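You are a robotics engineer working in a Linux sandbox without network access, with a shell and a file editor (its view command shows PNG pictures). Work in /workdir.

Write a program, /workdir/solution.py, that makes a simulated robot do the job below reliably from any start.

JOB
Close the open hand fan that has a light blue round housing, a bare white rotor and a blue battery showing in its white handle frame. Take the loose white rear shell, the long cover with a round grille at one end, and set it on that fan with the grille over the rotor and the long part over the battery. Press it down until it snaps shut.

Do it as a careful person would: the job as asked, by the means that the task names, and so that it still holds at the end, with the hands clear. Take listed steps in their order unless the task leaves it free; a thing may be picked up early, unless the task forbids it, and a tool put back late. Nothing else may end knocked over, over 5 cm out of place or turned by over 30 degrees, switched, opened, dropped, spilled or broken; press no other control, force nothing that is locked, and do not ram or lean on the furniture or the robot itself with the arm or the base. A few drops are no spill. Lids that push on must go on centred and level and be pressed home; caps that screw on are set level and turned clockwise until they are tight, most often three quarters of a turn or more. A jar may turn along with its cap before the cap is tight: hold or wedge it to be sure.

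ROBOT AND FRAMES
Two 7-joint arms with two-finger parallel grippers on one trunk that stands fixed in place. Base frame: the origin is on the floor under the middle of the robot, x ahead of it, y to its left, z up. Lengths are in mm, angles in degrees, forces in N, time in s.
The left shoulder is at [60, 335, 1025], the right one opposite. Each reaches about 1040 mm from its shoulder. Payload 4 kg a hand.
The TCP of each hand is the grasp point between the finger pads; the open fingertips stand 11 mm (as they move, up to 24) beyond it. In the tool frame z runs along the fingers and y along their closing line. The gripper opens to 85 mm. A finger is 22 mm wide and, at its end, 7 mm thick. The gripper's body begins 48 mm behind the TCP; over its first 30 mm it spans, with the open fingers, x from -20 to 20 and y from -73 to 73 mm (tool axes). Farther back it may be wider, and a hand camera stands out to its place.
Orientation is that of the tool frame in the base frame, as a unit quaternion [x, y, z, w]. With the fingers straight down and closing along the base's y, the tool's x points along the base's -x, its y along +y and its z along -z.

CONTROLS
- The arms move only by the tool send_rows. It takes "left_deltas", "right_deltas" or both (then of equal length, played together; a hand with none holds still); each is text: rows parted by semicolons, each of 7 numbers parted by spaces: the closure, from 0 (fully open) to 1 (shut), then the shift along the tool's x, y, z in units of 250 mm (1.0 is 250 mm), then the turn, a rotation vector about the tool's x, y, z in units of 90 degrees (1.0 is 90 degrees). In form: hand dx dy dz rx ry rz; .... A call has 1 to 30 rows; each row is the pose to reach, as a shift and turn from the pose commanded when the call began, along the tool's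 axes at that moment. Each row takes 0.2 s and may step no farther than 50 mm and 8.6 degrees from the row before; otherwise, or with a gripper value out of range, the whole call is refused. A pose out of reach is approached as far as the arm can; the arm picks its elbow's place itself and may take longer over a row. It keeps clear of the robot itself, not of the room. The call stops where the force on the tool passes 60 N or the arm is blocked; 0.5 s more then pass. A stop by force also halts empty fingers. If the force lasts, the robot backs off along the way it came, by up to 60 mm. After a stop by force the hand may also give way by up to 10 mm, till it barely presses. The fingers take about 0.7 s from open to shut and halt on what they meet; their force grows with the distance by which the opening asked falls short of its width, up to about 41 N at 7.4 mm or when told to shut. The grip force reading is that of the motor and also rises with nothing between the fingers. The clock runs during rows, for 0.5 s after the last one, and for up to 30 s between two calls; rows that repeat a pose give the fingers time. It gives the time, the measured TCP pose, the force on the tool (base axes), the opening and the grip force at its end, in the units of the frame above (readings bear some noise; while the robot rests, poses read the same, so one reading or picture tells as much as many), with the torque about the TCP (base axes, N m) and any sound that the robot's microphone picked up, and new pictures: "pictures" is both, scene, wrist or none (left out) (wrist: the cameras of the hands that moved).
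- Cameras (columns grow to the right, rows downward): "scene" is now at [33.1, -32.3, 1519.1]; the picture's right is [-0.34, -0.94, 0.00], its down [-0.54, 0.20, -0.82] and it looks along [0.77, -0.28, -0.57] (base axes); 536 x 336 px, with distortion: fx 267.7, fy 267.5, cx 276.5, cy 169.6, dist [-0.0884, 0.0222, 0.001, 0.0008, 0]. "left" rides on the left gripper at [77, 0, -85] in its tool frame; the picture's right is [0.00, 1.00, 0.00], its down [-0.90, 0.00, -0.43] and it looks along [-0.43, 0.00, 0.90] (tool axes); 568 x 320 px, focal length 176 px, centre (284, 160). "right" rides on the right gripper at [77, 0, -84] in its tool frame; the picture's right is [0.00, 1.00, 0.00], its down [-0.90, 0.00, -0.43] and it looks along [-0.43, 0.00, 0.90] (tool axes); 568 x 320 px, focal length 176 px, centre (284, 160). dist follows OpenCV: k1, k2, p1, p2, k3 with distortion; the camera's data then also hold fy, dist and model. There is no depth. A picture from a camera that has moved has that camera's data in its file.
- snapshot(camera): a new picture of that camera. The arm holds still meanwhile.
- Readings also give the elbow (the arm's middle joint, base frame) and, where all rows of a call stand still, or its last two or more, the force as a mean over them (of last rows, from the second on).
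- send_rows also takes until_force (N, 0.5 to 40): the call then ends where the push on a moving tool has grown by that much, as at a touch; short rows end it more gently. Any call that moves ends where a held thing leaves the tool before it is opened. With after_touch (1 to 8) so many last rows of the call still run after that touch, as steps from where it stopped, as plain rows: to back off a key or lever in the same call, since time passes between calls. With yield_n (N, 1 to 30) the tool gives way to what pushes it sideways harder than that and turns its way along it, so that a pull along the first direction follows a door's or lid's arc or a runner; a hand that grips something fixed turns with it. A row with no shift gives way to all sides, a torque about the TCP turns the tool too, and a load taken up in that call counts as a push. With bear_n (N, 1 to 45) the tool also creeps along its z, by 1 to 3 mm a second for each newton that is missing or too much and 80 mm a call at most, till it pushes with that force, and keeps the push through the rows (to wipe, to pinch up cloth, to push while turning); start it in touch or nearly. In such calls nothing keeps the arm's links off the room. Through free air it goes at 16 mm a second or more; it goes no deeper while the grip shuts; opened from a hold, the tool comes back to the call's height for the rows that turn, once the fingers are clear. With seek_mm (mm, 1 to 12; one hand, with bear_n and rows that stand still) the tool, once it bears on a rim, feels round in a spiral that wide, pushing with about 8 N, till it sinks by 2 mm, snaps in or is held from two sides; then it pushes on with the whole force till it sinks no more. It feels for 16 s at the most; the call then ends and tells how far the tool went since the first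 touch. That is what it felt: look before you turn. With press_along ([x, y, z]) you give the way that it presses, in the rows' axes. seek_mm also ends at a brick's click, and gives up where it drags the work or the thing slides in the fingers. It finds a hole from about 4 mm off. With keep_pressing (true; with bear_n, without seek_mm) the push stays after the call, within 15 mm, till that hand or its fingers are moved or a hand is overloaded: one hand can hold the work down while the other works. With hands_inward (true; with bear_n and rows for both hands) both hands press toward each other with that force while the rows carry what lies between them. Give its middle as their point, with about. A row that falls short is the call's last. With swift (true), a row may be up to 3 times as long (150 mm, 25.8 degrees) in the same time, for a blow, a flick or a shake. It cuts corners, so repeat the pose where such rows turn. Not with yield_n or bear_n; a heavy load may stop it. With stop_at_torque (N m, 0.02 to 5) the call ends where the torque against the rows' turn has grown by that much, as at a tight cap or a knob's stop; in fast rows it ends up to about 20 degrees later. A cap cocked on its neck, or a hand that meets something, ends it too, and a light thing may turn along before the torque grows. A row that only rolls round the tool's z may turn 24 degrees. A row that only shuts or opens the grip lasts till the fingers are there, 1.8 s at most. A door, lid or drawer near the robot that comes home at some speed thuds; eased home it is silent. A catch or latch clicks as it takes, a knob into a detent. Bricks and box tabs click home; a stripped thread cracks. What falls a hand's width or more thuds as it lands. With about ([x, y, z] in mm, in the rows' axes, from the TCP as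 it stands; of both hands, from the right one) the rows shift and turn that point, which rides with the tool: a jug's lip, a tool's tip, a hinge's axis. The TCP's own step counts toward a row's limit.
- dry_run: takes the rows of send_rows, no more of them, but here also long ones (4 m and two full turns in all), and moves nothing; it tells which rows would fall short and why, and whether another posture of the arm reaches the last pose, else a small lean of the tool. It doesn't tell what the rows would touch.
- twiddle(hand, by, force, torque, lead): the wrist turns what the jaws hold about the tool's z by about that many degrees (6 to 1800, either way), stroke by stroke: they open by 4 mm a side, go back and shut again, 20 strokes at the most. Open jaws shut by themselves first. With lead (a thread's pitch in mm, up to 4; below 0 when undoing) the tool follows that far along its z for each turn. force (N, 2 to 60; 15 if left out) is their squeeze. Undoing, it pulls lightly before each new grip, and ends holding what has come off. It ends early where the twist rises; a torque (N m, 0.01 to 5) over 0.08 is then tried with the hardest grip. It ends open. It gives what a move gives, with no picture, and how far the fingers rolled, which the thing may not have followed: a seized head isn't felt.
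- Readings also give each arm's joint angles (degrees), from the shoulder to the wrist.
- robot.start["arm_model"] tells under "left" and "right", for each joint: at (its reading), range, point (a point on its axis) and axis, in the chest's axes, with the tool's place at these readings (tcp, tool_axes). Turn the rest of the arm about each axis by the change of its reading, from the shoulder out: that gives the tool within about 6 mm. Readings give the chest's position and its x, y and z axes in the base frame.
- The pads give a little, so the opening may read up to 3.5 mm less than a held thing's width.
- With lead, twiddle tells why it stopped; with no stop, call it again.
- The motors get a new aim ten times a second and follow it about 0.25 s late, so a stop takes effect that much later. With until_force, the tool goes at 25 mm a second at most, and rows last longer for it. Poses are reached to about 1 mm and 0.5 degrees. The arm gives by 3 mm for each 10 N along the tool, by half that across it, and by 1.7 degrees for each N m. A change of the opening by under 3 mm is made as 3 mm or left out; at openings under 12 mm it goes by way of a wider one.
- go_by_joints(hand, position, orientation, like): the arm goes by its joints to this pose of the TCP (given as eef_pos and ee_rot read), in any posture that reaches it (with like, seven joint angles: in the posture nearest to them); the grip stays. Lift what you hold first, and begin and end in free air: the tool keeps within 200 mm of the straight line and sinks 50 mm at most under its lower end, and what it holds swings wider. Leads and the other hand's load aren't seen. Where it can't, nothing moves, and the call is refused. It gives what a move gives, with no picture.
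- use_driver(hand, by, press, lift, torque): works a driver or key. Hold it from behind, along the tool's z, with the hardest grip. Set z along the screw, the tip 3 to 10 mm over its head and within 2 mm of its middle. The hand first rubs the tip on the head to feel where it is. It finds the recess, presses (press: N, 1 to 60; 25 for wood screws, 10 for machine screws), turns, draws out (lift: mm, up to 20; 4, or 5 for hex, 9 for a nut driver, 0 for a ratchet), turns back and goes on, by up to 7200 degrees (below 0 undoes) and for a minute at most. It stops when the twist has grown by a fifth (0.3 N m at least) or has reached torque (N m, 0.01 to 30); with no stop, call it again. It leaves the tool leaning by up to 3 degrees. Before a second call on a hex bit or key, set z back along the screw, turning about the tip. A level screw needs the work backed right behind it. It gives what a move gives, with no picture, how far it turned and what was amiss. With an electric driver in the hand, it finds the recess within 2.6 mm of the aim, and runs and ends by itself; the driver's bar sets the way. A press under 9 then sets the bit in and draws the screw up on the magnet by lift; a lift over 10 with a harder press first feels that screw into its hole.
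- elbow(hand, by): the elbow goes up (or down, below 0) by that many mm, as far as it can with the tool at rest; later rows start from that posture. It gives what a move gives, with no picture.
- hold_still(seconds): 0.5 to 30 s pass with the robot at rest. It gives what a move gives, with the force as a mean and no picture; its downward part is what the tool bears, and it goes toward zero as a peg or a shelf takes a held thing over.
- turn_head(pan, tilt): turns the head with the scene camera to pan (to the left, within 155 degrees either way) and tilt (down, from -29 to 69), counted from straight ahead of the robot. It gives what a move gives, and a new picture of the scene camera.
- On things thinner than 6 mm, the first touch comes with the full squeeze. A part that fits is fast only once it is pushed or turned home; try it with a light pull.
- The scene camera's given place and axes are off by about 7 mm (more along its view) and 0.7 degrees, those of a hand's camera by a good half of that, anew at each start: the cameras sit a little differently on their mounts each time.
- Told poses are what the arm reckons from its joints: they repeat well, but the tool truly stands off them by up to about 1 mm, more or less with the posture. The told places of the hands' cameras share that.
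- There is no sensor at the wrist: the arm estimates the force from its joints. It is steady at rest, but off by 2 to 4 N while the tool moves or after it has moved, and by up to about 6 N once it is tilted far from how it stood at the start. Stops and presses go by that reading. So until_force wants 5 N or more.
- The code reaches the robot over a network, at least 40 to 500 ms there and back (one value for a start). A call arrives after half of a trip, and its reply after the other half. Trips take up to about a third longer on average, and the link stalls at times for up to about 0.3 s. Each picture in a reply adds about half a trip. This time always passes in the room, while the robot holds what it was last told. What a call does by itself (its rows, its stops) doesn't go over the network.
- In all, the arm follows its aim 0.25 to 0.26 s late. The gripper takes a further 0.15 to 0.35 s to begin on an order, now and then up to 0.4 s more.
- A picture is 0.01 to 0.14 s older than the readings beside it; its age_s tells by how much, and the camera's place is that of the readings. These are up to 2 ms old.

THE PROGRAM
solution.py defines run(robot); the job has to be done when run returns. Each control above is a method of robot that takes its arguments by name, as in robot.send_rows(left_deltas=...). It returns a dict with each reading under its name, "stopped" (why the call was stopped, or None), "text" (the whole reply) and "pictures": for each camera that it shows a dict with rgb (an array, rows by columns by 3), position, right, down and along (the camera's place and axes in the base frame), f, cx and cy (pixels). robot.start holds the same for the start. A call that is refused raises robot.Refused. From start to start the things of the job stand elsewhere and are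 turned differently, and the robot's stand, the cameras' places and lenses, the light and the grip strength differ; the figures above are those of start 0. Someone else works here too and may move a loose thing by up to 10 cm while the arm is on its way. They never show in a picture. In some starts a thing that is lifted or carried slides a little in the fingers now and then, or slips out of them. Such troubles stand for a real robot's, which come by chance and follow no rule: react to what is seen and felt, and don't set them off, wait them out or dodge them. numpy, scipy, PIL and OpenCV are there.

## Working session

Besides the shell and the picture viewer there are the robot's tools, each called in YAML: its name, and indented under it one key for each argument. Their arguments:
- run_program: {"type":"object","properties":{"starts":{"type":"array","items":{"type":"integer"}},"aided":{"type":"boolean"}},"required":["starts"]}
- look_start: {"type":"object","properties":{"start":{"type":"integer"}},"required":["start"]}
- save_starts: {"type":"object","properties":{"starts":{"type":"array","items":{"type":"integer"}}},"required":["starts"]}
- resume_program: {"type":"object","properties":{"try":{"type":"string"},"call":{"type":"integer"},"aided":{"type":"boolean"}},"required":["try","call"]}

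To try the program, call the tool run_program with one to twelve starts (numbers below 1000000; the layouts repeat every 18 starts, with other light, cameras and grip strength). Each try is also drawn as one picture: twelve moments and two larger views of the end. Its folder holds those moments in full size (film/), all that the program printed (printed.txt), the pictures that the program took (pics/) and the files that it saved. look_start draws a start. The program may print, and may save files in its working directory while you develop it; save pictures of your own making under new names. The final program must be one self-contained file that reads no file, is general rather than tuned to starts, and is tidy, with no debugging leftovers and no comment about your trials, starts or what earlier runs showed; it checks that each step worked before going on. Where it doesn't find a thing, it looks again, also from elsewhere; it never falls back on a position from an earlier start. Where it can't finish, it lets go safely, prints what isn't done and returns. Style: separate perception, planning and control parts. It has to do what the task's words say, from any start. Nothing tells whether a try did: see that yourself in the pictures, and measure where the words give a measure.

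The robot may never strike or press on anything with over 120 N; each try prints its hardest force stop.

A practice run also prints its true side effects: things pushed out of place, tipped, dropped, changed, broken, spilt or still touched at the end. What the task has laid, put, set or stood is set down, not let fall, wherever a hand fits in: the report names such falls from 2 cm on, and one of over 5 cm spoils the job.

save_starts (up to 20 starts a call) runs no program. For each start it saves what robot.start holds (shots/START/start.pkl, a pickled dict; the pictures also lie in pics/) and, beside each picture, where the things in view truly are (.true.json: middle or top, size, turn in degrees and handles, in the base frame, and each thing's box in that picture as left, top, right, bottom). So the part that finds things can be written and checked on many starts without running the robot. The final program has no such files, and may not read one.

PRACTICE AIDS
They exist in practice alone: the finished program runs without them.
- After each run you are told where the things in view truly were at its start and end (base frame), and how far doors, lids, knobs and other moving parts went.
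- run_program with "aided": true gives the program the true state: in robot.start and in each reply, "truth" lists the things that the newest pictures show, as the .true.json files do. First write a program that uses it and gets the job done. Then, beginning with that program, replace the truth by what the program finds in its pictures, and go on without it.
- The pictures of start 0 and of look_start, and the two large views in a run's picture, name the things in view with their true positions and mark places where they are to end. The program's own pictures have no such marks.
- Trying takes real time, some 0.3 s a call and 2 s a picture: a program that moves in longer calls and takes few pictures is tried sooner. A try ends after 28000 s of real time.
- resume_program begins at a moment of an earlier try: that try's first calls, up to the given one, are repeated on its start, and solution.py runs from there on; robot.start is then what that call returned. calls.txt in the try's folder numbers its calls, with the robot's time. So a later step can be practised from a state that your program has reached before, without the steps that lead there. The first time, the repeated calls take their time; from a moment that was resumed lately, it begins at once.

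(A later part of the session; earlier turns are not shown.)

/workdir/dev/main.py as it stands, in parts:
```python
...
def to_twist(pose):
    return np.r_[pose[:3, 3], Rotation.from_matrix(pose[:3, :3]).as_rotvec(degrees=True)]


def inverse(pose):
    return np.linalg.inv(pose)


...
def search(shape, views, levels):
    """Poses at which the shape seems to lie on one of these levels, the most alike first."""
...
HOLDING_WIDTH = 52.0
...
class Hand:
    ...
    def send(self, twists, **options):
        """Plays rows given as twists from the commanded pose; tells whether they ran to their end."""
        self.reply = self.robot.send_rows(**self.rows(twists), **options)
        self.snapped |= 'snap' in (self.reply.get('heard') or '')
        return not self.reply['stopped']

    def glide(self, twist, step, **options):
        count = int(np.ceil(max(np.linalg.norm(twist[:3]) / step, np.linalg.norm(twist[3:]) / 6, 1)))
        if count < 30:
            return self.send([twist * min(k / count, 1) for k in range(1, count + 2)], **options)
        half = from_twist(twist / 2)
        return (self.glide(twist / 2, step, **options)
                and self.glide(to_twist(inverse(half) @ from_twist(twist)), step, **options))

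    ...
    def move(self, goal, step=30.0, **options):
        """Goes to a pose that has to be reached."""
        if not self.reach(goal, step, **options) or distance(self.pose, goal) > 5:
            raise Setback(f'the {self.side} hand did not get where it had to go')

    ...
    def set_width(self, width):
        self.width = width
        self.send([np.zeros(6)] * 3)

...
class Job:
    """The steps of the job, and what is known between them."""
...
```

```bash
cd /workdir; cat dev/p2.py
```

```text
def pad_shape(opening):
    """The edges of the open finger pads, in the tool's frame."""
    edges = []
    for side in (1, -1):
        y = side * opening / 2
        for edge in (line((-11, y, -20), (-11, y, 7)), line((-8, y, 11), (8, y, 11), 12),
                     line((11, y + side * 1.3, 8), (11, y + side * 1.3, -22))):
            edges.append(edge[::-side])
    return Shape(creases=edges)


def finger_solids(opening):
    inner = opening / 2
    profile = ((inner, 24), (inner + 8, 24), (inner, -30), (inner + 25, -30))
    return [np.array([(x, side * y, z) for x in (-11.5, 11.5) for y, z in profile]) for side in (1, -1)]


# ======================================================================== perception

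def ramp(values, low, high):
    return np.clip((values - low) / (high - low), 0, 1)


class View:
    """A hand camera's picture, with the tool's pose and the opening when it was taken."""

    def __init__(self, camera, picture, tool, opening):
        self.camera, self.tool, self.opening = camera, tool, opening
        self.rgb = picture['rgb'].astype(np.float32)
        red, green, blue = np.moveaxis(self.rgb, 2, 0)
        self.luma = gaussian_filter(0.299 * red + 0.587 * green + 0.114 * blue, 0.5)
        self.greenness = gaussian_filter((green - 0.65 * red - 0.35 * blue) / (green + 15), 1.0)
        azure = gaussian_filter(ramp(blue - red, 75, 125), 0.7)
        redness = red / (green + 25)
        self.grounds = {'bench': self.greenness, 'any': gaussian_filter(np.maximum(0.5 - 0.5 * redness, 0), 1.0)}
        self.colours = {'azure': azure,
                        'pale': gaussian_filter(ramp(redness, 0.55, 0.72) * ramp(redness, 1.15, 1.0), 0.7),
                        'bare': ramp(self.greenness, 0.10, 0.20) * (1 - azure)}
        self.focal = picture['f']
        self.centre = np.array([picture['cx'], picture['cy']]) - 0.5
        self.size = np.array(self.luma.shape[::-1])

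    @property
    def to_camera(self):
        return self.camera.tool_in_camera @ inverse(self.tool)

    def project(self, points):
        return points[..., :2] / np.maximum(points[..., 2:], 1.0) * self.focal + self.centre

    def shows(self, pixels, border=3):
        return np.all((pixels > border) & (pixels < self.size - 1 - border), axis=-1)

    def sample(self, image, pixels):
        return map_coordinates(image, [pixels[..., 1], pixels[..., 0]], order=1, mode='nearest')

    def colour_at(self, colour, points):
        """How much of the colour is seen at these points of the base frame, from 0 to 1."""
        pixels = self.project(carry(self.to_camera, points))
        return self.sample(self.colours[colour], pixels) * self.shows(pixels, 0)

    def sight(self, in_front=()):
        """What a fit needs: the view, its transform and the regions that fingers and solids hide."""
        solids = [carry(self.tool, finger) for finger in finger_solids(self.opening)] + list(in_front)
        regions = [self.project(carry(self.to_camera, solid)) for solid in solids]
        return self, self.to_camera, [pixels[hull_order(pixels)] for pixels in regions]


class Camera:
    """A hand camera. It finds its own place on the hand from the open finger pads."""

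    def __init__(self, picture, tool, opening):
        axes = np.column_stack([picture['right'], picture['down'], picture['along']])
        self.told = inverse(frame(picture['position'], Rotation.from_matrix(axes))) @ tool
        self.tool_in_camera = self.told
        self.pad_views = []
        self.view(picture, tool, opening)

    def view(self, picture, tool, opening):
        view = View(self, picture, tool, opening)
        if opening > 84 and len(self.pad_views) < 4:
            self.pad_views.append(view)
            self.calibrate()
        return view

    def calibrate(self):
        first = self.pad_views[0]
        pads = pad_shape(first.opening)
        points, normals, _ = visible_edges(pads, first, self.told)
        shifts = lattice(*[np.arange(-13.5, 14, 1.5)] * 3)
        pixels = first.project(carry(self.told, points)[None] + shifts[:, None])
        shade = np.log(gaussian_filter(np.mean([view.luma for view in self.pad_views], axis=0), 0.8) + 20)
        contrast = first.sample(shade, pixels - 1.2 * normals) - first.sample(shade, pixels + 1.2 * normals)
        guess = frame(shifts[np.clip(contrast, 0, 0.35).mean(axis=1).argmax()]) @ self.told
        self.tool_in_camera = fit_shape(pads, guess, [(view, np.eye(4), ()) for view in self.pad_views],
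                                        (6, 6, 6, 0.15, 0.15, 0.15), (3, 2, 2), prior=self.told).pose


def hull_order(pixels):
    return cv2.convexHull(pixels.astype(np.float32), returnPoints=False)[:, 0]


def within(hull, pixels, margin):
    sides = np.roll(hull, -1, axis=0) - hull
    normals = np.c_[sides[:, 1], -sides[:, 0]]
    normals /= np.linalg.norm(normals, axis=1)[:, None] + 1e-9
    return (pixels @ normals.T - np.sum(hull * normals, axis=1)).max(axis=1) < margin


def visible_edges(shape, view, in_camera, hidden=()):
    """Points on the shape's edges, their normals in the picture and which are on its outline."""
    def project(points):
        return view.project(carry(in_camera, points))

    rims = [solid[hull_order(project(solid))] for solid in shape.solids]
    screens = [project(screen)[hull_order(project(screen))] for screen in shape.screens]
    chains = [(np.vstack([rim, rim[:1]]), screens + [project(other) for other in rims if other is not rim], hidden)
              for rim in rims] + [(crease, (), ()) for crease in shape.creases]
    points, normals, on_outline = [], [], []
    for index, (chain, own_parts, other_things) in enumerate(chains):
        steps = np.diff(project(chain), axis=0)
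        lengths = np.linalg.norm(steps, axis=1) + 1e-9
        along = np.r_[0, np.cumsum(lengths)]
        at = np.linspace(0, along[-1], int(np.clip(along[-1] / 2.5, 4, 400)) + 2)[1:-1]
        piece = np.searchsorted(along, at) - 1
        share = ((at - along[piece]) / lengths[piece])[:, None]
        found = chain[piece] * (1 - share) + chain[piece + 1] * share
        pixels = project(found)
        keep = view.shows(pixels) & (carry(in_camera, found)[:, 2] > 20)
        for hulls, margin in ((own_parts, 0.5), (other_things, 2.5)):
            for hull in hulls:
                keep &= ~within(hull, pixels, margin)
        points.append(found[keep])
        normals.append((steps[piece, ::-1] * (1, -1) / lengths[piece, None])[keep])
        on_outline.append(np.full(keep.sum(), index < len(rims)))
    return np.vstack(points), np.vstack(normals), np.concatenate(on_outline)


def find_edges(view, pixels, normals, on_outline, reach, ground='bench'):
    """Offsets along the normals to the nearest edges, and which were found.

    An edge is a step from bright to dark; on an outline, the bench has to lie beyond it. A wide
    search for an outline goes by colour alone, which is coarser but blind to the part's inner lines.
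    """
    steps = np.arange(-reach - 1, reach + 1.01, 0.25)
    rays = pixels[:, None] + steps[None, :, None] * normals[:, None]
    across = normals[:, None, ::-1] * (0.7, -0.7)
    profile = sum(view.sample(view.luma, rays + k * across) for k in (-1, 0, 1)) / 3
    if reach > 3:
        profile[on_outline] = -300 * view.sample(view.grounds[ground], rays[on_outline])
    drop, steps, rays = profile[:, :-4] - profile[:, 4:], steps[2:-2], rays[:, 2:-2]
    inner = view.sample(view.grounds[ground], rays - 2.0 * normals[:, None])
    outer = view.sample(view.grounds[ground], rays + 3.0 * normals[:, None])
    trust = np.where(on_outline[:, None], ramp(outer - inner, 0, 0.1), 1.0)
    score = drop * trust * np.exp(-0.5 * (steps / reach) ** 2)
    rows, last = np.arange(len(pixels)), len(steps) - 3
    best = np.clip(score.argmax(axis=1), 2, last)
    for _ in range(3):
        climb = np.argmax([drop[rows, best + k] for k in (-1, 0, 1)], axis=0) - 1
        best = np.clip(best + climb, 2, last)
    before, peak, after = (drop[rows, best + k] for k in (-2, 0, 2))
    bend = np.minimum(before - 2 * peak + after, -1e-6)
    offsets = steps[best] + np.clip(0.25 * (before - after) / bend, -0.5, 0.5)
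    return offsets, (score.max(axis=1) > 6) & (np.abs(offsets) < reach)


@dataclass
class Fit:
    pose: np.ndarray
    support: float  # the share of the expected edges that is seen, in the view that shows least


def best_of(fits):
    return max(fits, key=lambda fit: fit.support)


def fit_shape(shape, guess, sights, spread, reaches=(8, 4, 2, 2), prior=None):
    """Moves the pose until the shape's edges lie on those of the pictures.

    Spread is the pose's uncertainty about the prior, as a twist; reaches are the search widths in
    pixels, round by round. A seventh unknown takes up the bloom of bright edges.
    """
    prior = guess if prior is None else prior
    state = np.r_[to_twist(inverse(prior) @ guess), 0.2]
    mean = np.r_[np.zeros(6), 0.2]
    stiffness = np.diag(1.0 / np.r_[spread, 0.15] ** 2)
    for reach in reaches:
        pose = prior @ from_twist(state)
        nudged = [prior @ from_twist(state + 0.01 * unit) for unit in np.eye(7)[:6]]
        slopes, misses, found = [], [], []
        for view, to_camera, hidden in sights:
            points, normals, on_outline = visible_edges(shape, view, to_camera @ pose, hidden)
            pixels = view.project(carry(to_camera @ pose, points))
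            moves = [np.sum((view.project(carry(to_camera @ other, points)) - pixels) * normals,
                            axis=1) / 0.01 for other in nudged]
            offsets, seen = find_edges(view, pixels, normals, on_outline, reach, shape.ground)
            slopes.append(np.column_stack(moves + [np.ones(len(points))]))
            misses.append(offsets - state[6])
            found.append(seen)
        breaks = np.cumsum([len(part) for part in found])[:-1]
        slopes, misses, found = np.vstack(slopes), np.concatenate(misses), np.concatenate(found)
        step = np.zeros(7)
        for softness in np.geomspace(reach / 2, reach / 7, 12):
            weights = found / (1 + ((slopes @ step - misses) / softness) ** 2) / 0.6 ** 2
            normal = slopes.T @ (slopes * weights[:, None]) + stiffness
            step = np.linalg.solve(normal, slopes.T @ (weights * misses) + stiffness @ (mean - state))
        state += step
    matched = found & (np.abs(slopes @ step - misses) < 1.2)
    support = min(part.sum() / max(len(part), 30) for part in np.split(matched, breaks))
    return Fit(prior @ from_twist(state), support)


def likeness(shape, poses, views):
    """How well the colours in the views suit the shape at each of the poses, from 0 to 1."""
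    scores = [np.mean([view.colour_at(colour, carry(poses, points)) for view in views], axis=(0, -1))
              for colour, points in shape.marks]
    return np.prod(scores, axis=0) ** (1 / len(scores))


def polish(shape, pose, views):
    """The most alike pose nearby, by ever finer shifts and turns about the middle."""
    scales = (1, 1, 1, shape.play / 6, shape.play / 12, 0.7)
    moves = np.array(list(itertools.product(*[(0, -scale, scale) if scale else (0,) for scale in scales])))
    for size in (5, 5, 3, 3, 1.5, 1.5, 0.8):
        poses = pose @ shifted(-50) @ np.array([from_twist(size * move) for move in moves]) @ shifted(50)
        pose = poses[likeness(shape, poses, views).argmax()]
    return pose


def search(shape, views, levels):
    """Poses at which the shape seems to lie on one of these levels, the most alike first."""
    colour, points = shape.marks[0]
    anchor = points.mean(axis=0)
    height = carry(shape.resting(0, 0, 0, 0), [anchor])[0, 2]
    places = lattice(np.arange(400, 1100, 8), np.arange(-700, 700, 8), np.asarray(levels) + height)
    places = places[np.mean([view.colour_at(colour, places) for view in views], axis=0) > 0.6]
    turns = np.array([shape.resting(0, 0, -shape.height, yaw) @ turned('x', roll) @ frame(-anchor)
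                      for yaw in range(0, 360, 10) for roll in shape.rolls])
    poses = np.tile(turns, (len(places), 1, 1))
    poses[:, :3, 3] += np.repeat(places, len(turns), axis=0)
    scores = likeness(shape, poses, views)
    found = []
    while len(found) < 4 and np.any(scores > 0.5):
        best = poses[scores.argmax()]
        scores[distance(poses, best) < 60] = 0
        found.append(polish(shape, best, views))
    return sorted(found, key=lambda pose: -likeness(shape, pose, views))


def find(shape, views, levels):
    """The poses of the things in the views that match the shape in both colour and outline."""
    sights = [view.sight() for view in views]
    spread = (5, 5, 5, 1 + shape.play, 1 + shape.play, 4)
    fits = [best_of(fit_shape(shape, pose, sights, spread, (reach, 3, 2, 2)) for reach in (3, 6))
            for pose in search(shape, views, levels)]
    return [fit.pose for fit in fits if fit.support > 0.6 and likeness(shape, fit.pose, views) > 0.78]


def follow_up(shape, pose, sights, spread):
    """The best fit near the pose where the shape was last seen."""
    about_middle = [shifted(-30) @ turned('z', turn) @ shifted(30) for turn in (0, -4, 4)]
    return best_of(fit_shape(shape, pose @ turn, sights, spread, prior=pose) for turn in about_middle)


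def fit_in_hand(view, held):
    """The held shell, which is narrowed by the grip and may have swung or slid between the pads."""
    pads = view.tool @ shifted(z=12)
    local = inverse(pads) @ view.tool @ held
    _, to_camera, hidden = view.sight()
    sights = [(view, to_camera @ pads @ np.diag([1, min(view.opening / 59.5, 1), 1, 1]), hidden)]
    shape, spread = SHELL_IN_HAND.moved(local), (1.5, .7, 1.5, .7, 4, .7)
    for slides in ((0,), (0, -6, 6)):
        best = max((fit_shape(shape, shifted(x, 0, z) @ turned('y', swing), sights, spread)
                    for x in slides for z in slides for swing in (0, -5, 5, -10, -15, -21)),
                   key=lambda fit: fit.support - 0.015 * distance(fit.pose, np.eye(4)))
        if best.support > 0.7:
            break
    return Fit(pads @ best.pose @ local, best.support)


@dataclass
class Scene:
    shell: np.ndarray
    posture: Shape    # of the shell
    in_the_way: bool  # whether the shell lies on the fan or hides it
    views: list
```

```bash
cd /workdir; cat dev/p3.py
```

```text
# ======================================================================== planning

DOWN = frame(turn=Rotation.from_quat([0, 1, 0, 0]))
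SHOULDERS = {'left': (60, 335, 1025), 'right': (60, -335, 1025)}
WRIST_BEHIND_TCP = 310
EASY_STRETCH = 690     # from shoulder to wrist
STRIP_TIP = (29.6, -13.2)  # y and z of the tips of the shell's two latch strips
HAND_CORNERS = np.vstack([lattice((57, 77, 97), (-20, 0, 20), (-105, -85, -65)),
                          lattice((-12, 12), (-56, 56), (-10, 11)),
                          lattice((-20, 20), (-78, 78), (-78, -48))])
LOOKOUTS = [(670, 0, 140), (730, 70, 150), (600, -70, 150), (670, 230, 150), (670, -230, 150)]


def lookout_poses(x, y, half_gap):
    """Poses from which the two hand cameras look down on the bench side by side."""
    return {side: shifted(x, y + sign * half_gap, 1020) @ turned('y', -12) @ DOWN
            for side, sign in (('left', 1), ('right', -1))}


def parking_pose(side):
    return shifted(500, 400 if side == 'left' else -400, 1050) @ DOWN


def tool_at(x, z, lean, tips, azimuth=0.0):
    """The tool in a part's frame, with the fingertips, so far beyond the TCP, at (x, 0, z)."""
    return shifted(x, 0, z) @ turned('z', azimuth) @ turned('y', -lean) @ DOWN @ shifted(z=-tips)


PINCHES = [tool_at(-90, -6, lean, 23.2) for lean in (20, 27, 34)]
NUDGES = [tool_at(-50, 23, lean, 24) for lean in (20, 27, 34)]


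@dataclass
class Grip:
    """A grip round the shell's head, turned to one side so that the pads miss the latch strips."""
    side: str
    sign: int
    lean: float

    @property
    def tool(self):
        return tool_at(0, 8, self.lean, 19.3, 27 * self.sign)


def stretch(side, tool):
    return np.linalg.norm(carry(tool, [(0, 0, -WRIST_BEHIND_TCP)])[0] - SHOULDERS[side])


def crowding(tool, views):
    """The share of the hand's corners at which no view looks through to the bare bench."""
    corners = carry(tool, HAND_CORNERS)
    return np.mean(np.max([view.colour_at('bare', corners) for view in views], axis=0) < 0.5)


def grip_cost(grip, places, views):
    tools = [place @ grip.tool for place in places]
    longest = max(stretch(grip.side, tool) for tool in tools)
    crowded = sum(crowding(tool, views) for tool in tools)
    return max(longest - EASY_STRETCH, 0) / 10 + longest / 200 + 8 * crowded + abs(grip.lean - 30) / 8


def rank_grips(places, views):
    """The grips, first those that reach the shell at these places most easily and with most room."""
    grips = [Grip(*choice) for choice in itertools.product(SHOULDERS, (1, -1), (15, 30, 36, 42))]
    return sorted(grips, key=lambda grip: grip_cost(grip, places, views))


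def first_in_reach(side, fan, tools):
    """The first of these tool poses on the fan that is easy to reach, or else the nearest to that."""
    return min((fan @ tool for tool in tools), key=lambda tool: max(stretch(side, tool), EASY_STRETCH - 10))


def entry_path(sign):
    """Poses of the shell in the fan's frame that lead its two latch strips into their slots.

    The slots leave hardly any play. So the shell, rolled a little, lowers one strip outside the
    fan's rim and leans it on the rim; this brings the other strip just outside the opposite rim,
    where it drops in as the shell rolls level.
    """
    keys = [(2, 5, 4), (2, -2, 4), (2, -2, 4), (-2, -2, 4), (-2, -2, 4),
            (-2.6, -2.3, -0.5), (-2.6, -4.5, 0), (-0.6, -5.5, 0), (-0.6, -5.5, 0)]
    counts = (4, 1, 5, 1, 8, 3, 3, 1)
    steps = keys[:1] + [step for first, last, count in zip(keys, keys[1:], counts)
                        for step in np.linspace(first, last, count + 1)[1:]]
    tip_y, tip_z = STRIP_TIP
    return [shifted(0, sign * (tip_y + out), up) @ turned('x', -sign * roll) @ shifted(0, -sign * tip_y, -tip_z)
            for out, up, roll in steps]


# ======================================================================== control

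ATTEMPTS = 10
OPEN = 85.0
HOLDING_WIDTH = 52.0
CARRYING_HEIGHT = 42.0  # of the shell over the fan
UP = np.array([0.0, 0.0, 1.0])


class Setback(Exception):
    """A step did not work out; the job has to be taken up again from a fresh look."""


class DeadEnd(Exception):
    """The job cannot be finished from the state that things are in."""


class Hand:
    """One arm with its gripper and its camera."""

    def __init__(self, robot, side):
        self.robot, self.side = robot, side
        self.reply = robot.start
        self.width = OPEN
        self.snapped = False
        self.camera = Camera(robot.start['pictures'][side], self.pose, self.opening)

    @property
    def pose(self):
        return frame(self.reply[f'{self.side}_eef_pos'], Rotation.from_quat(self.reply[f'{self.side}_ee_rot']))

    @property
    def opening(self):
        return self.reply[f'{self.side}_opening']

    @property
    def lift_force(self):
        return self.reply[f'{self.side}_contact_force'][2]

    @property
    def holds_shell(self):
        return self.width == HOLDING_WIDTH and self.opening > HOLDING_WIDTH + 1

    def rows(self, twists):
        rows = [(1 - self.width / OPEN, *twist[:3] / 250, *twist[3:] / 90) for twist in twists]
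        return {f'{self.side}_deltas': '; '.join(' '.join(f'{value:.6f}' for value in row) for row in rows)}

    def twists_to(self, poses):
        return [to_twist(inverse(self.pose) @ pose) for pose in poses]

    def can_reach(self, poses):
        return 'fall short' not in self.robot.dry_run(**self.rows(self.twists_to(poses)))['text']

    def send(self, twists, **options):
        """Plays rows given as twists from the commanded pose; tells whether they ran to their end."""
        self.reply = self.robot.send_rows(**self.rows(twists), **options)
        self.snapped |= 'snap' in (self.reply.get('heard') or '')
        return not self.reply['stopped']

    def glide(self, twist, step, **options):
        count = int(np.ceil(max(np.linalg.norm(twist[:3]) / step, np.linalg.norm(twist[3:]) / 6, 1)))
        if count < 30:
            return self.send([twist * min(k / count, 1) for k in range(1, count + 2)], **options)
        half = from_twist(twist / 2)
        return (self.glide(twist / 2, step, **options)
                and self.glide(to_twist(inverse(half) @ from_twist(twist)), step, **options))

    def reach(self, goal, step=30.0, **options):
        """Goes to a pose in a straight line; tells whether nothing stopped it."""
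        return self.glide(to_twist(inverse(self.pose) @ goal), step, **options)

    def move(self, goal, step=30.0, **options):
        """Goes to a pose that has to be reached."""
        if not self.reach(goal, step, **options) or distance(self.pose, goal) > 5:
            raise Setback(f'the {self.side} hand did not get where it had to go')

    def shift(self, offset, step=12.0, **options):
        """Shifts the commanded pose by an offset in the base frame."""
        return self.glide(np.r_[self.pose[:3, :3].T @ offset, 0, 0, 0], step, **options)

    def play(self, poses):
        self.send(self.twists_to(poses))

    def set_width(self, width):
        self.width = width
        self.send([np.zeros(6)] * 3)

    def bear_down(self, force):
        self.send([np.zeros(6)] * 8, bear_n=force, press_along=list(self.pose[:3, :3].T @ -UP))

    def look(self):
        picture = self.robot.snapshot(camera=self.side)['pictures'][self.side]
        return self.camera.view(picture, self.pose, self.opening)


class Job:
    """The steps of the job, and what is known between them."""

    def __init__(self, robot):
        self.hands = {side: Hand(robot, side) for side in SHOULDERS}
        self.hand = None   # the hand at work
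        self.bench = None  # the height of the bench top
        self.fan = None    # where the fan was last seen
        self.home = None   # where the shell was last seen lying on the bench
        self.held = None   # the shell in the tool's frame

    def attempt(self):
        scene = self.survey()
        if scene.in_the_way:
            self.pick(scene, self.choose_grip(scene, self.home))
            raise Setback('the shell lay askew at the fan and goes back to the bench')
        grip = self.choose_grip(scene, self.fan)
        self.fan = self.measure('fan', FAN, self.fan, grip).pose
        self.bench = self.fan[2, 3] - FAN.height
        if scene.posture is SHELL:
            self.home = SHELL.resting(*scene.shell[:2, 3], self.bench, heading(scene.shell))
        self.pick(scene, grip)
        self.set_on_fan(grip)
        self.square_up()
        self.press()

    def choose_grip(self, scene, goal):
        """Chooses a hand and a grip that can take the shell to the goal, and parks the other hand."""
        above = shifted(z=60)
        way = [above @ goal, above @ scene.shell, scene.shell, above @ scene.shell, above @ goal, goal]
        for grip in rank_grips([scene.shell, goal], scene.views):
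            other = 'left' if grip.side == 'right' else 'right'
            self.hands[other].move(parking_pose(other), 45)
            if self.hands[grip.side].can_reach([place @ grip.tool for place in way]):
                self.hand = self.hands[grip.side]
                return grip
        raise DeadEnd('the shell or the fan is out of reach')

    def look_from(self, poses):
        """A view of each hand from its pose; the hand that makes room for the other goes first."""
        leftward = sum(poses[side][1, 3] - hand.pose[1, 3] for side, hand in self.hands.items()) > 0
        for side in ('left', 'right') if leftward else ('right', 'left'):
            self.hands[side].reach(poses[side], 45)
        return [hand.look() for hand in self.hands.values()]

    def survey(self):
        """Finds the fan and the shell with both hand cameras, from further places if need be."""
        fan_seen = False
        for lookout in LOOKOUTS:
            views = self.look_from(lookout_poses(*lookout))
            for fan in find(FAN, views, np.arange(600, 950, 8))[:1]:
                self.fan, self.bench, fan_seen = fan, fan[2, 3] - FAN.height, True
            if self.fan is None:
                continue
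            for posture in (SHELL,) if self.home is None else (SHELL, LEANING_SHELL):
                shells = sorted(find(posture, views, [self.bench]), key=lambda pose: distance(pose, self.fan))
                if shells:
                    gap = distance(shells[0], self.fan)
                    in_the_way = self.home is not None and gap < (75 if fan_seen else 120)
                    if fan_seen or in_the_way:
                        return Scene(shells[0], posture, in_the_way, views)
        raise DeadEnd('the shell was not found lying grille up' if fan_seen else 'the fan was not found')

    def measure(self, name, shape, pose, grip):
        """Measures a part from two places on the way down to it, and stays just above it."""
        self.hand.move(shifted(z=65) @ pose @ grip.tool @ shifted(z=-55), 40)
        views = [self.hand.look()]
        self.hand.move(shifted(z=45) @ pose @ grip.tool)
        views.append(self.hand.look())
        spread = (8, 8, 8, 0.3 + shape.play / 2, 0.3 + shape.play / 2, 5)
        return self.confirm(name, follow_up(shape, shape.settled(pose), [view.sight() for view in views], spread))

    @staticmethod
    def confirm(name, fit):
        if fit.support < 0.5:
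            raise Setback(f'the {name} is not where it was expected')
        return fit

    def pick(self, scene, grip):
        hand = self.hand
        hand.shift(60 * UP, 30)
        shell = self.measure('shell', scene.posture, scene.shell, grip).pose
        hand.move(shell @ grip.tool, 8, until_force=8)
        fit = fit_shape(SHELL_IN_HAND, shell, [hand.look().sight()], (1, 1, .4, .2, .2, .5), (4, 2, 2))
        self.held = inverse(hand.pose) @ self.confirm('shell', fit).pose
        hand.set_width(HOLDING_WIDTH)
        self.check_hold()
        hand.shift((self.fan[2, 3] + CARRYING_HEIGHT - shell[2, 3]) * UP, 10)
        self.watch_shell()

    def check_hold(self):
        if not self.hand.holds_shell:
            raise Setback('the shell is not in the hand')

    def watch_shell(self):
        """Measures how the shell lies in the hand; gives the view."""
        self.check_hold()
        view = self.hand.look()
        self.held = inverse(view.tool) @ self.confirm('shell', fit_in_hand(view, self.held)).pose
        return view

    def carry_to(self, shell, step):
        self.hand.move(shell @ inverse(self.held), step)
        return self.watch_shell()

    def hover(self):
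        """Holds the shell over the fan and measures both anew."""
        sights = []
        for height in (CARRYING_HEIGHT, 30):
            view = self.carry_to(self.fan @ shifted(z=height), 20)
            sights.append(view.sight(SHELL.moved(view.tool @ self.held).solids))
            self.fan = self.confirm('fan', follow_up(FAN, self.fan, sights, (3, 3, .2, .1, .1, 3))).pose

    def enter_slots(self, grip):
        """Leads the latch strips into their slots; tells whether the shell sank in freely."""
        hand = self.hand
        self.hover()
        path = [self.fan @ pose for pose in entry_path(grip.sign)]
        self.carry_to(path[0], 6)
        hand.move(path[0] @ inverse(self.held), 6)
        free_force = hand.lift_force
        hand.play([pose @ inverse(self.held) for pose in path[1:]])
        push = hand.lift_force - free_force
        self.watch_shell()
        miss = to_twist(inverse(path[-1]) @ hand.pose @ self.held)
        return miss[2] + 0.5 * push < 2 and np.linalg.norm(miss[3:]) < 3

    def set_on_fan(self, grip):
        hand = self.hand
        for _ in range(4):
            if self.enter_slots(grip):
                hand.shift(self.fan[:3, :3] @ (-2.5, 0, -4.5), 1)
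                hand.set_width(75)
                hand.shift(45 * UP, 10)
                return
            hand.shift(20 * self.fan[:3, 2], 5)
        raise Setback('the latch strips did not go into their slots')

    def square_up(self):
        """Lines the two handles up by pinching both at once, so that the shell's tail drops in."""
        hand = self.hand
        views = [hand.look()]
        hand.width = 60
        hand.move(shifted(z=66) @ first_in_reach(hand.side, self.fan, PINCHES))
        views.append(hand.look())
        fit = follow_up(COVERED, self.fan, [view.sight() for view in views], (3, 3, 1, .5, 2, 3))
        pose = self.confirm('covered fan', fit).pose
        self.fan = FAN.resting(*pose[:2, 3], self.bench, heading(pose))
        hand.move(first_in_reach(hand.side, self.fan, PINCHES), 8, until_force=8)
        hand.set_width(30)
        pinched = hand.opening
        hand.set_width(55)
        hand.shift(45 * UP, 10)
        if not 32 < pinched < 37:
            raise Setback('the shell does not lie in line with the fan')

    def press(self):
        """Nudges the shell forward until its head drops over the fan's lip, then presses it shut."""
        hand = self.hand
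        behind_head = first_in_reach(hand.side, self.fan, NUDGES)
        hand.width = 0
        hand.move(shifted(z=15) @ behind_head, 12)
        hand.move(behind_head, 5, until_force=8)
        hand.shift(14 * self.fan[:3, 0], 0.8, until_force=8)
        hand.shift(-4 * self.fan[:3, 0], 2)
        if not hand.shift(-16 * UP, 2, until_force=5):
            for force in (12, 17, 20, 23, 27, 32, 38):
                hand.bear_down(force)
                if hand.snapped:
                    return
        raise Setback('the shell did not snap shut')

    def put_back(self):
        """Sets the shell down where it lay on the bench."""
        hand, level = self.hand, self.fan[2, 3] + CARRYING_HEIGHT
        shell = hand.pose @ self.held
        if distance(shell, self.home) > 30:
            hand.shift(max(level - shell[2, 3], 0) * UP)
            hand.reach(shifted(z=level - self.home[2, 3]) @ self.home @ inverse(self.held), 20)
        hand.reach(shifted(z=-2) @ self.home @ inverse(self.held), 5, until_force=5)

    def withdraw(self):
        """Puts the shell back if it is still held, and lifts the hand clear."""
        hand = self.hand
        if hand is None:
            return
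        if hand.holds_shell:
            self.put_back()
        if hand.width > 0:
            hand.set_width(OPEN)
        hand.shift(max(self.bench + 200 - hand.pose[2, 3], 0) * UP, 20)
        hand.set_width(OPEN)
        self.hand = None


def run(robot):
    job = Job(robot)
    for _ in range(ATTEMPTS):
        try:
            job.attempt()
        except (Setback, robot.Refused) as setback:
            print(f'Setback: {setback}.')
        except DeadEnd as reason:
            print(f'Giving up: {reason}.')
            break
        finally:
            job.withdraw()
        if any(hand.snapped for hand in job.hands.values()):
            print('The shell has snapped shut on the fan.')
            return
    print('Not done: the shell is not snapped onto the fan.')
```

run_program:
  starts: [0,7,12,15]
  aided: true

```text
start 0: the program ran to its end; ended at 92 s after 48 calls; force stops 0; side effects: none; picture: runs/032_start0/film.png
truly, at the start (base frame, mm): handle frame middle [786.0, -122.0, 781.0], turned -88.0 degrees; battery cell middle [751.0, -123.0, 777.0], turned -88.0 degrees; packed fan box middle [813.0, -305.0, 799.0], turned -90.0 degrees; box lid middle [813.0, -461.0, 881.0], turned to 100.0 degrees (shut 0.0, open 170.0); fan rotor middle [836.0, -120.0, 796.0], turned to 0.0 degrees (shut 0.0, open 360.0); empty fan box middle [813.0, -415.0, 799.0], turned -90.0 degrees
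truly, at the end (base frame, mm): handle frame middle [789.0, -122.0, 781.0], turned -89.0 degrees; rear shell middle [789.0, -122.0, 793.0], turned -89.0 degrees; fan rotor middle [839.0, -121.0, 796.0], turned to -0.0 degrees (shut 0.0, open 360.0); battery cell middle [754.0, -123.0, 777.0], turned -89.0 degrees; open hand fan middle [841.0, -121.0, 776.0], turned -89.0 degrees; packed fan box middle [813.0, -305.0, 799.0], turned -90.0 degrees; charger switch middle [969.0, -162.0, 787.0], turned to -0.0 degrees (shut 0.0, open 20.0); cell charger middle [995.0, -140.0, 780.0], turned -90.0 degrees; rubber stamp middle [973.0, -285.0, 798.0], turned -90.0 degrees; second left small parts cabinet drawer middle [1075.0, -285.0, 935.0], slid to 0.0 (shut 0.0, open 125.0); cell charger cord middle [1066.0, -100.0, 769.0]; empty fan box middle [813.0, -415.0, 799.0], turned -90.0 degrees; top left small parts cabinet drawer middle [1075.0, -285.0, 1008.0], slid to 0.0 (shut 0.0, open 125.0); third left small parts cabinet drawer middle [1075.0, -285.0, 862.0], slid to 0.0 (shut 0.0, open 125.0); cell charger plug middle [1112.0, -60.0, 830.0], turned -90.0 degrees; box lid middle [813.0, -461.0, 881.0], turned to 100.0 degrees (shut 0.0, open 170.0)
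truly, parts that move: box lid turns from 0 (shut) to 170 (open) degrees: 100 at the start, 100 to 100 on the way, 100 at the end; fan rotor turns from 0 (shut) to 360 (open) degrees: 0 at the start, 0 to 0 on the way, -0 at the end; driver lever turns from 0 (shut) to 7 (open) degrees: -0 at the start, -0 to -0 on the way, -0 at the end; charger switch turns from 0 (shut) to 20 (open) degrees: -0 at the start, -0 to -0 on the way, -0 at the end; top left small parts cabinet drawer slides from 0 (shut) to 125 (open) mm: 0 at the start, 0 to 0 on the way, 0 at the end; second left small parts cabinet drawer slides from 0 (shut) to 125 (open) mm: 0 at the start, 0 to 0 on the way, 0 at the end; third left small parts cabinet drawer slides from 0 (shut) to 125 (open) mm: 0 at the start, 0 to 0 on the way, 0 at the end; bottom left small parts cabinet drawer slides from 0 (shut) to 125 (open) mm: 0 at the start, 0 to 0 on the way, 0 at the end
The shell has snapped shut on the fan.

start 7: the program ran to its end; ended at 80 s after 50 calls; force stops 0; side effects: none; picture: runs/032_start7/film.png
truly, at the start (base frame, mm): handle frame middle [786.0, -22.0, 781.0], turned -88.0 degrees; box lid middle [775.0, -313.0, 881.0], turned to 100.0 degrees (shut 0.0, open 170.0); packed fan box middle [775.0, -157.0, 799.0], turned -90.0 degrees; empty fan box middle [775.0, -267.0, 799.0], turned -90.0 degrees; battery cell middle [751.0, -23.0, 777.0], turned -88.0 degrees; rear shell middle [733.0, 170.0, 779.0], turned -90.0 degrees; fan rotor middle [836.0, -20.0, 796.0], turned to 0.0 degrees (shut 0.0, open 360.0)
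truly, at the end (base frame, mm): handle frame middle [791.0, -23.0, 781.0], turned -88.0 degrees; rear shell middle [791.0, -23.0, 793.0], turned -88.0 degrees; open hand fan middle [843.0, -21.0, 776.0], turned -88.0 degrees; packed fan box middle [775.0, -157.0, 799.0], turned -90.0 degrees; rubber stamp middle [935.0, -137.0, 798.0], turned -90.0 degrees; charger switch middle [969.0, -62.0, 787.0], turned to -0.0 degrees (shut 0.0, open 20.0); cell charger middle [995.0, -40.0, 780.0], turned -90.0 degrees; empty fan box middle [775.0, -267.0, 799.0], turned -90.0 degrees; box lid middle [775.0, -313.0, 881.0], turned to 100.0 degrees (shut 0.0, open 170.0); cell charger cord middle [1066.0, 0.0, 769.0]; second left small parts cabinet drawer middle [1075.0, -185.0, 935.0], slid to 0.0 (shut 0.0, open 125.0); top left small parts cabinet drawer middle [1075.0, -185.0, 1008.0], slid to 0.0 (shut 0.0, open 125.0); third left small parts cabinet drawer middle [1075.0, -185.0, 862.0], slid to 0.0 (shut 0.0, open 125.0); cell charger plug middle [1112.0, 40.0, 830.0], turned -90.0 degrees; bottom left small parts cabinet drawer middle [1075.0, -185.0, 789.0], slid to 0.0 (shut 0.0, open 125.0); air speed tester middle [1054.0, 192.0, 778.0], turned -90.0 degrees
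truly, parts that move: box lid turns from 0 (shut) to 170 (open) degrees: 100 at the start, 100 to 100 on the way, 100 at the end; fan rotor turns from 0 (shut) to 360 (open) degrees: 0 at the start, 0 to 0.1 on the way, 0.1 at the end; charger switch turns from 0 (shut) to 20 (open) degrees: -0 at the start, -0 to -0 on the way, -0 at the end; top left small parts cabinet drawer slides from 0 (shut) to 125 (open) mm: 0 at the start, 0 to 0 on the way, 0 at the end; second left small parts cabinet drawer slides from 0 (shut) to 125 (open) mm: 0 at the start, 0 to 0 on the way, 0 at the end; top second small parts cabinet drawer slides from 0 (shut) to 125 (open) mm: 0 at the start, 0 to 0 on the way, 0 at the end; third left small parts cabinet drawer slides from 0 (shut) to 125 (open) mm: 0 at the start, 0 to 0 on the way, 0 at the end; driver lever turns from 0 (shut) to 7 (open) degrees: -0 at the start, -0 to -0 on the way, -0 at the end
The shell has snapped shut on the fan.

start 12: the program ran to its end; ended at 81 s after 48 calls; force stops 0; side effects: none; picture: runs/032_start12/film.png
truly, at the start (base frame, mm): handle frame middle [736.0, -122.0, 781.0], turned -88.0 degrees; rear shell middle [683.0, 70.0, 779.0], turned -90.0 degrees; packed fan box middle [682.0, -305.0, 799.0], turned -90.0 degrees; battery cell middle [701.0, -123.0, 777.0], turned -88.0 degrees; box lid middle [682.0, -461.0, 881.0], turned to 100.0 degrees (shut 0.0, open 170.0); driver lever middle [781.0, 253.0, 802.0], turned to -0.0 degrees (shut 0.0, open 7.0); electric screwdriver middle [772.0, 250.0, 778.0], turned -71.0 degrees
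truly, at the end (base frame, mm): handle frame middle [740.0, -122.0, 781.0], turned -88.0 degrees; rear shell middle [740.0, -122.0, 793.0], turned -88.0 degrees; fan rotor middle [790.0, -121.0, 796.0], turned to -0.1 degrees (shut 0.0, open 360.0); battery cell middle [705.0, -123.0, 777.0], turned -88.0 degrees; open hand fan middle [792.0, -121.0, 776.0], turned -88.0 degrees; packed fan box middle [682.0, -305.0, 799.0], turned -90.0 degrees; charger switch middle [919.0, -162.0, 787.0], turned to -0.0 degrees (shut 0.0, open 20.0); rubber stamp middle [842.0, -285.0, 798.0], turned -90.0 degrees; cell charger middle [945.0, -140.0, 780.0], turned -90.0 degrees; second left small parts cabinet drawer middle [1025.0, -284.0, 935.0], slid to 0.0 (shut 0.0, open 125.0); cell charger cord middle [1016.0, -100.0, 769.0]; empty fan box middle [682.0, -415.0, 799.0], turned -90.0 degrees; top left small parts cabinet drawer middle [1025.0, -284.0, 1008.0], slid to 0.0 (shut 0.0, open 125.0); third left small parts cabinet drawer middle [1025.0, -284.0, 862.0], slid to 0.0 (shut 0.0, open 125.0); cell charger plug middle [1062.0, -60.0, 830.0], turned -90.0 degrees; box lid middle [682.0, -461.0, 881.0], turned to 100.0 degrees (shut 0.0, open 170.0)
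truly, parts that move: box lid turns from 0 (shut) to 170 (open) degrees: 100 at the start, 100 to 100 on the way, 100 at the end; driver lever turns from 0 (shut) to 7 (open) degrees: -0 at the start, -0 to -0 on the way, -0 at the end; fan rotor turns from 0 (shut) to 360 (open) degrees: 0 at the start, -0.1 to 0 on the way, -0.1 at the end; charger switch turns from 0 (shut) to 20 (open) degrees: -0 at the start, -0 to -0 on the way, -0 at the end; top left small parts cabinet drawer slides from 0 (shut) to 125 (open) mm: 0 at the start, 0 to 0 on the way, 0 at the end; second left small parts cabinet drawer slides from 0 (shut) to 125 (open) mm: 0 at the start, 0 to 0 on the way, 0 at the end; third left small parts cabinet drawer slides from 0 (shut) to 125 (open) mm: 0 at the start, 0 to 0 on the way, 0 at the end; bottom left small parts cabinet drawer slides from 0 (shut) to 125 (open) mm: 0 at the start, 0 to 0 on the way, 0 at the end
The shell has snapped shut on the fan.

start 15: the program ran to its end; ended at 74 s after 49 calls; force stops 0; side effects: none; picture: runs/032_start15/film.png
truly, at the start (base frame, mm): handle frame middle [786.0, -72.0, 781.0], turned -88.0 degrees; box lid middle [775.0, -374.0, 881.0], turned to 100.0 degrees (shut 0.0, open 170.0); packed fan box middle [775.0, -218.0, 799.0], turned -90.0 degrees; rear shell middle [733.0, 120.0, 779.0], turned -90.0 degrees; battery cell middle [751.0, -73.0, 777.0], turned -88.0 degrees; empty fan box middle [775.0, -328.0, 799.0], turned -90.0 degrees; driver lever middle [831.0, 303.0, 802.0], turned to -0.0 degrees (shut 0.0, open 7.0); electric screwdriver middle [822.0, 300.0, 778.0], turned -71.0 degrees; fan rotor middle [836.0, -70.0, 796.0], turned to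 0.0 degrees (shut 0.0, open 360.0); open hand fan middle [838.0, -70.0, 776.0], turned -88.0 degrees
truly, at the end (base frame, mm): handle frame middle [789.0, -70.0, 781.0], turned -89.0 degrees; rear shell middle [789.0, -70.0, 793.0], turned -89.0 degrees; fan rotor middle [839.0, -69.0, 796.0], turned to 0.9 degrees (shut 0.0, open 360.0); battery cell middle [755.0, -71.0, 777.0], turned -89.0 degrees; open hand fan middle [842.0, -69.0, 776.0], turned -89.0 degrees; packed fan box middle [775.0, -218.0, 799.0], turned -90.0 degrees; charger switch middle [969.0, -112.0, 787.0], turned to -0.0 degrees (shut 0.0, open 20.0); rubber stamp middle [935.0, -198.0, 798.0], turned -90.0 degrees; cell charger middle [995.0, -90.0, 780.0], turned -90.0 degrees; empty fan box middle [775.0, -328.0, 799.0], turned -90.0 degrees; box lid middle [775.0, -374.0, 881.0], turned to 100.0 degrees (shut 0.0, open 170.0); cell charger cord middle [1066.0, -50.0, 769.0]; second left small parts cabinet drawer middle [1075.0, -235.0, 935.0], slid to 0.0 (shut 0.0, open 125.0); top left small parts cabinet drawer middle [1075.0, -235.0, 1008.0], slid to 0.0 (shut 0.0, open 125.0); third left small parts cabinet drawer middle [1075.0, -235.0, 862.0], slid to 0.0 (shut 0.0, open 125.0); cell charger plug middle [1112.0, -10.0, 830.0], turned -90.0 degrees
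truly, parts that move: box lid turns from 0 (shut) to 170 (open) degrees: 100 at the start, 100 to 100 on the way, 100 at the end; driver lever turns from 0 (shut) to 7 (open) degrees: -0 at the start, -0 to -0 on the way, -0 at the end; fan rotor turns from 0 (shut) to 360 (open) degrees: 0 at the start, 0 to 1.3 on the way, 0.9 at the end; top left small parts cabinet drawer slides from 0 (shut) to 125 (open) mm: 0 at the start, 0 to 0 on the way, 0 at the end; second left small parts cabinet drawer slides from 0 (shut) to 125 (open) mm: 0 at the start, 0 to 0 on the way, 0 at the end; third left small parts cabinet drawer slides from 0 (shut) to 125 (open) mm: 0 at the start, 0 to 0 on the way, 0 at the end; top second small parts cabinet drawer slides from 0 (shut) to 125 (open) mm: 0 at the start, 0 to 0 on the way, 0 at the end; charger switch turns from 0 (shut) to 20 (open) degrees: -0 at the start, -0 to -0 on the way, -0 at the end
The shell has snapped shut on the fan.
```

```bash
cd /workdir; python3 dev/sm.py 032; grep -h SCENE runs/032*/trace.txt; cat runs/032_start0/calls.txt | head -60
```

```text
start0 r 1 30 | f72(-2 -0 1 -0 0 -0) s99 s85 s90 s84 f98 s83 f98 s84 s80 c81(x1 p-0 y1) pinch34.1 SNAP16.5
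start12 r 1 30 | f70(-2 1 3 0 -1 -0) s76 s84 s87 s82 f96 s82 f88 s83 s81 c79(x-1 p-1 y0) pinch33.9 SNAP16.7
start15 r 1 30 | f71 s86 s88 s83 s82 f96 s82 f94 s89 s89 c81(x-3 p2 y1) pinch33.9 SNAP19.2
start7 l -1 30 | f92 s99 s93 s99 s80 f99 s85 f99 s87 s90 c90(x-3 p2 y-0) pinch33.9 SNAP23.1
SCENE [ 838.1 -119.8  789.7    1.9   -7.8   -0. ] [782.9  70.5 773.7  -0.2  -6.4  -0.2] Grip(side='right', sign=1, lean=30) 3.38 rank 0 0.0 False
SCENE [ 788.9 -121.3  787.     2.    -7.2   -0.3] [734.8  69.5 771.8  -0.   -6.2   0. ] Grip(side='right', sign=1, lean=30) 2.98 rank 0 0.0 False
SCENE [838.2 -70.5 789.3   1.5  -6.4   0. ] [786.7 120.2 775.4   0.3  -5.4   0.3] Grip(side='right', sign=1, lean=30) 3.35 rank 0 0.0 False
SCENE [837.8 -21.  789.3   2.   -6.7  -0.2] [785.7 170.5 770.2   0.   -6.1  -0.1] Grip(side='left', sign=-1, lean=30) 3.5 rank 0 0.0 False
1 2.5 s send_rows
2 4.5 s send_rows
3 5.0 s snapshot
4 5.6 s snapshot
5 9.8 s send_rows
6 10.3 s dry_run
7 12.8 s send_rows
8 13.2 s snapshot
9 15.1 s send_rows
10 15.5 s snapshot
11 17.4 s send_rows
12 19.6 s send_rows
13 20.1 s snapshot
14 21.9 s send_rows
15 22.3 s snapshot
16 25.4 s send_rows
17 25.9 s snapshot
18 28.8 s send_rows
19 31.0 s send_rows
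20 31.4 s snapshot
21 34.9 s send_rows
22 35.3 s snapshot
23 37.0 s send_rows
24 37.4 s snapshot
25 39.6 s send_rows
26 40.0 s snapshot
27 41.6 s send_rows
28 47.8 s send_rows
29 48.2 s snapshot
30 50.9 s send_rows
31 52.9 s send_rows
32 55.0 s send_rows
33 55.4 s snapshot
34 57.7 s send_rows
35 58.1 s snapshot
36 62.2 s send_rows
37 64.8 s send_rows
38 66.7 s send_rows
39 68.8 s send_rows
40 70.9 s send_rows
41 72.8 s send_rows
42 77.6 s send_rows
43 79.3 s send_rows
44 81.9 s send_rows
45 84.4 s send_rows
46 87.0 s send_rows
47 89.7 s send_rows
48 92.2 s send_rows
```

View /workdir/runs/032_start0/film.png

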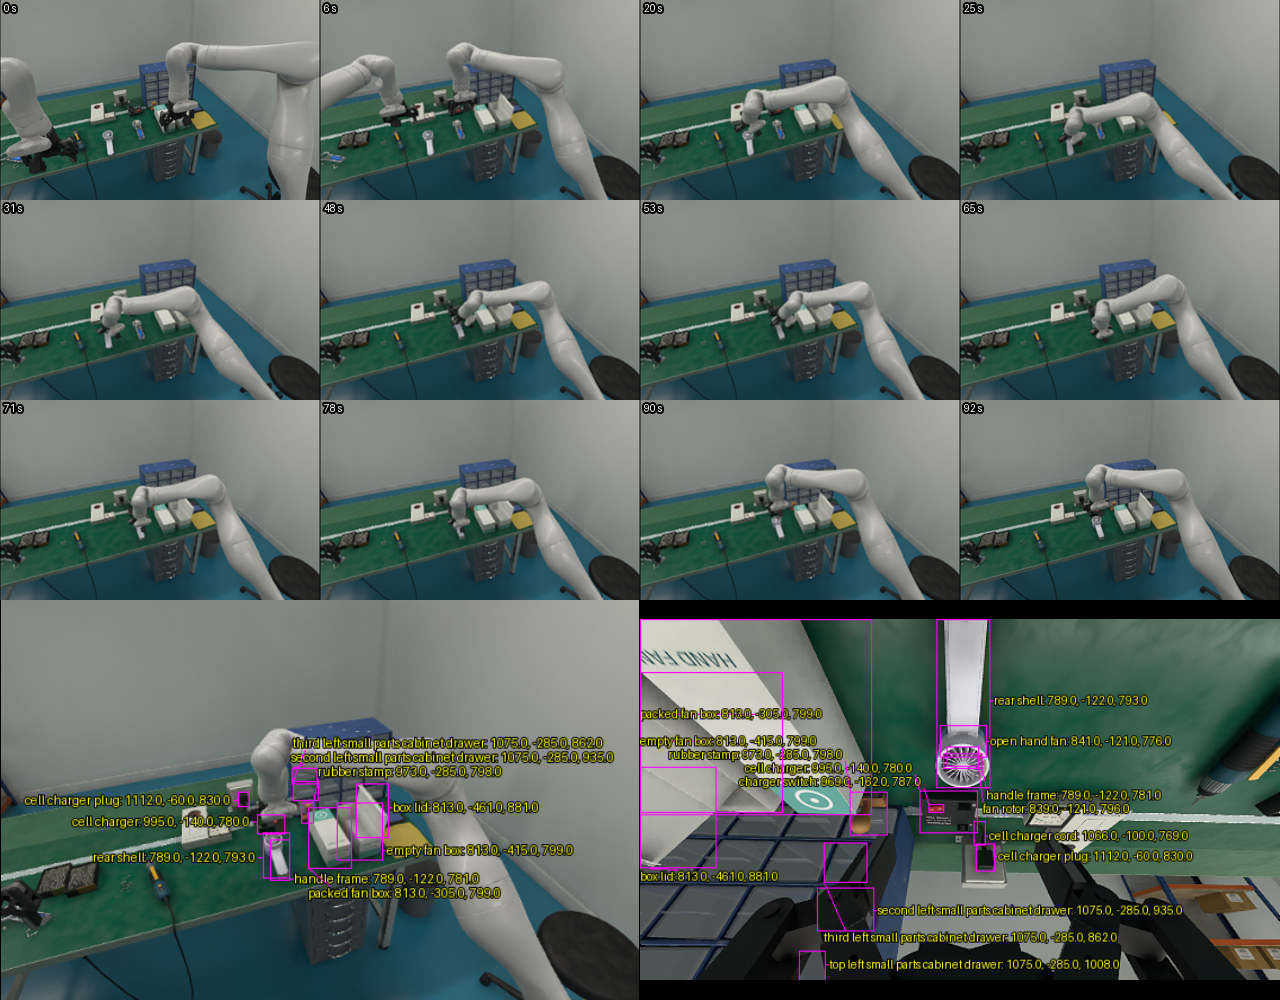

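```bash
cd /workdir/dev; cat > x2.py <<'EOF'

import os, re
_start = int(re.search(r'start(\d+)', os.getcwd()).group(1))
_mode = {37: 3, 41: 4, 42: 3, 43: 4, 44: 2, 45: 5, 46: 3, 47: 4}.get(_start, _start % 6)
_done = []; print(os.getcwd())
def _drop(hand):
    _done.append(1); print('DROP', _mode)
    for w in (57, 60, 63, 66): hand.width = w; hand.send([np.zeros(6)] * 2)
    hand.set_width(HOLDING_WIDTH)
_carry = Job.carry_to
def _carry2(self, shell, step):
    if not _done:
        h = self.hand; goal = shell @ inverse(self.held); z = (inverse(self.fan) @ shell)[2, 3]
        share = {0: 0.0, 1: 0.55, 2: 0.8, 3: 0.9, 4: 1.0}.get(_mode)
        if share is not None:
            h.glide(to_twist(inverse(h.pose) @ goal) * share, step); _drop(h)
        elif z < 35:
            h.move(goal, step); _drop(h)
    return _carry(self, shell, step)
Job.carry_to = _carry2
EOF
cat main.py tail.py x2.py > ../solution.py; ls ../runs | tail -30; grep -h DROP ../runs/029*/trace.txt ../runs/030*/trace.txt
```

```text
026_start5
026_start6
026_start7
026_start8
026_start9
027_start10
027_start11
027_start12
027_start13
027_start14
027_start7
028_start15
028_start16
028_start17
028_start31
028_start32
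028_start33
028_start34
028_start35
029_start36
030_start37
030_start38
030_start39
030_start40
030_start41
031_start4
032_start0
032_start12
032_start15
032_start7
DROP 0
DROP 3
DROP 1
DROP 2
DROP 5
DROP 4
```

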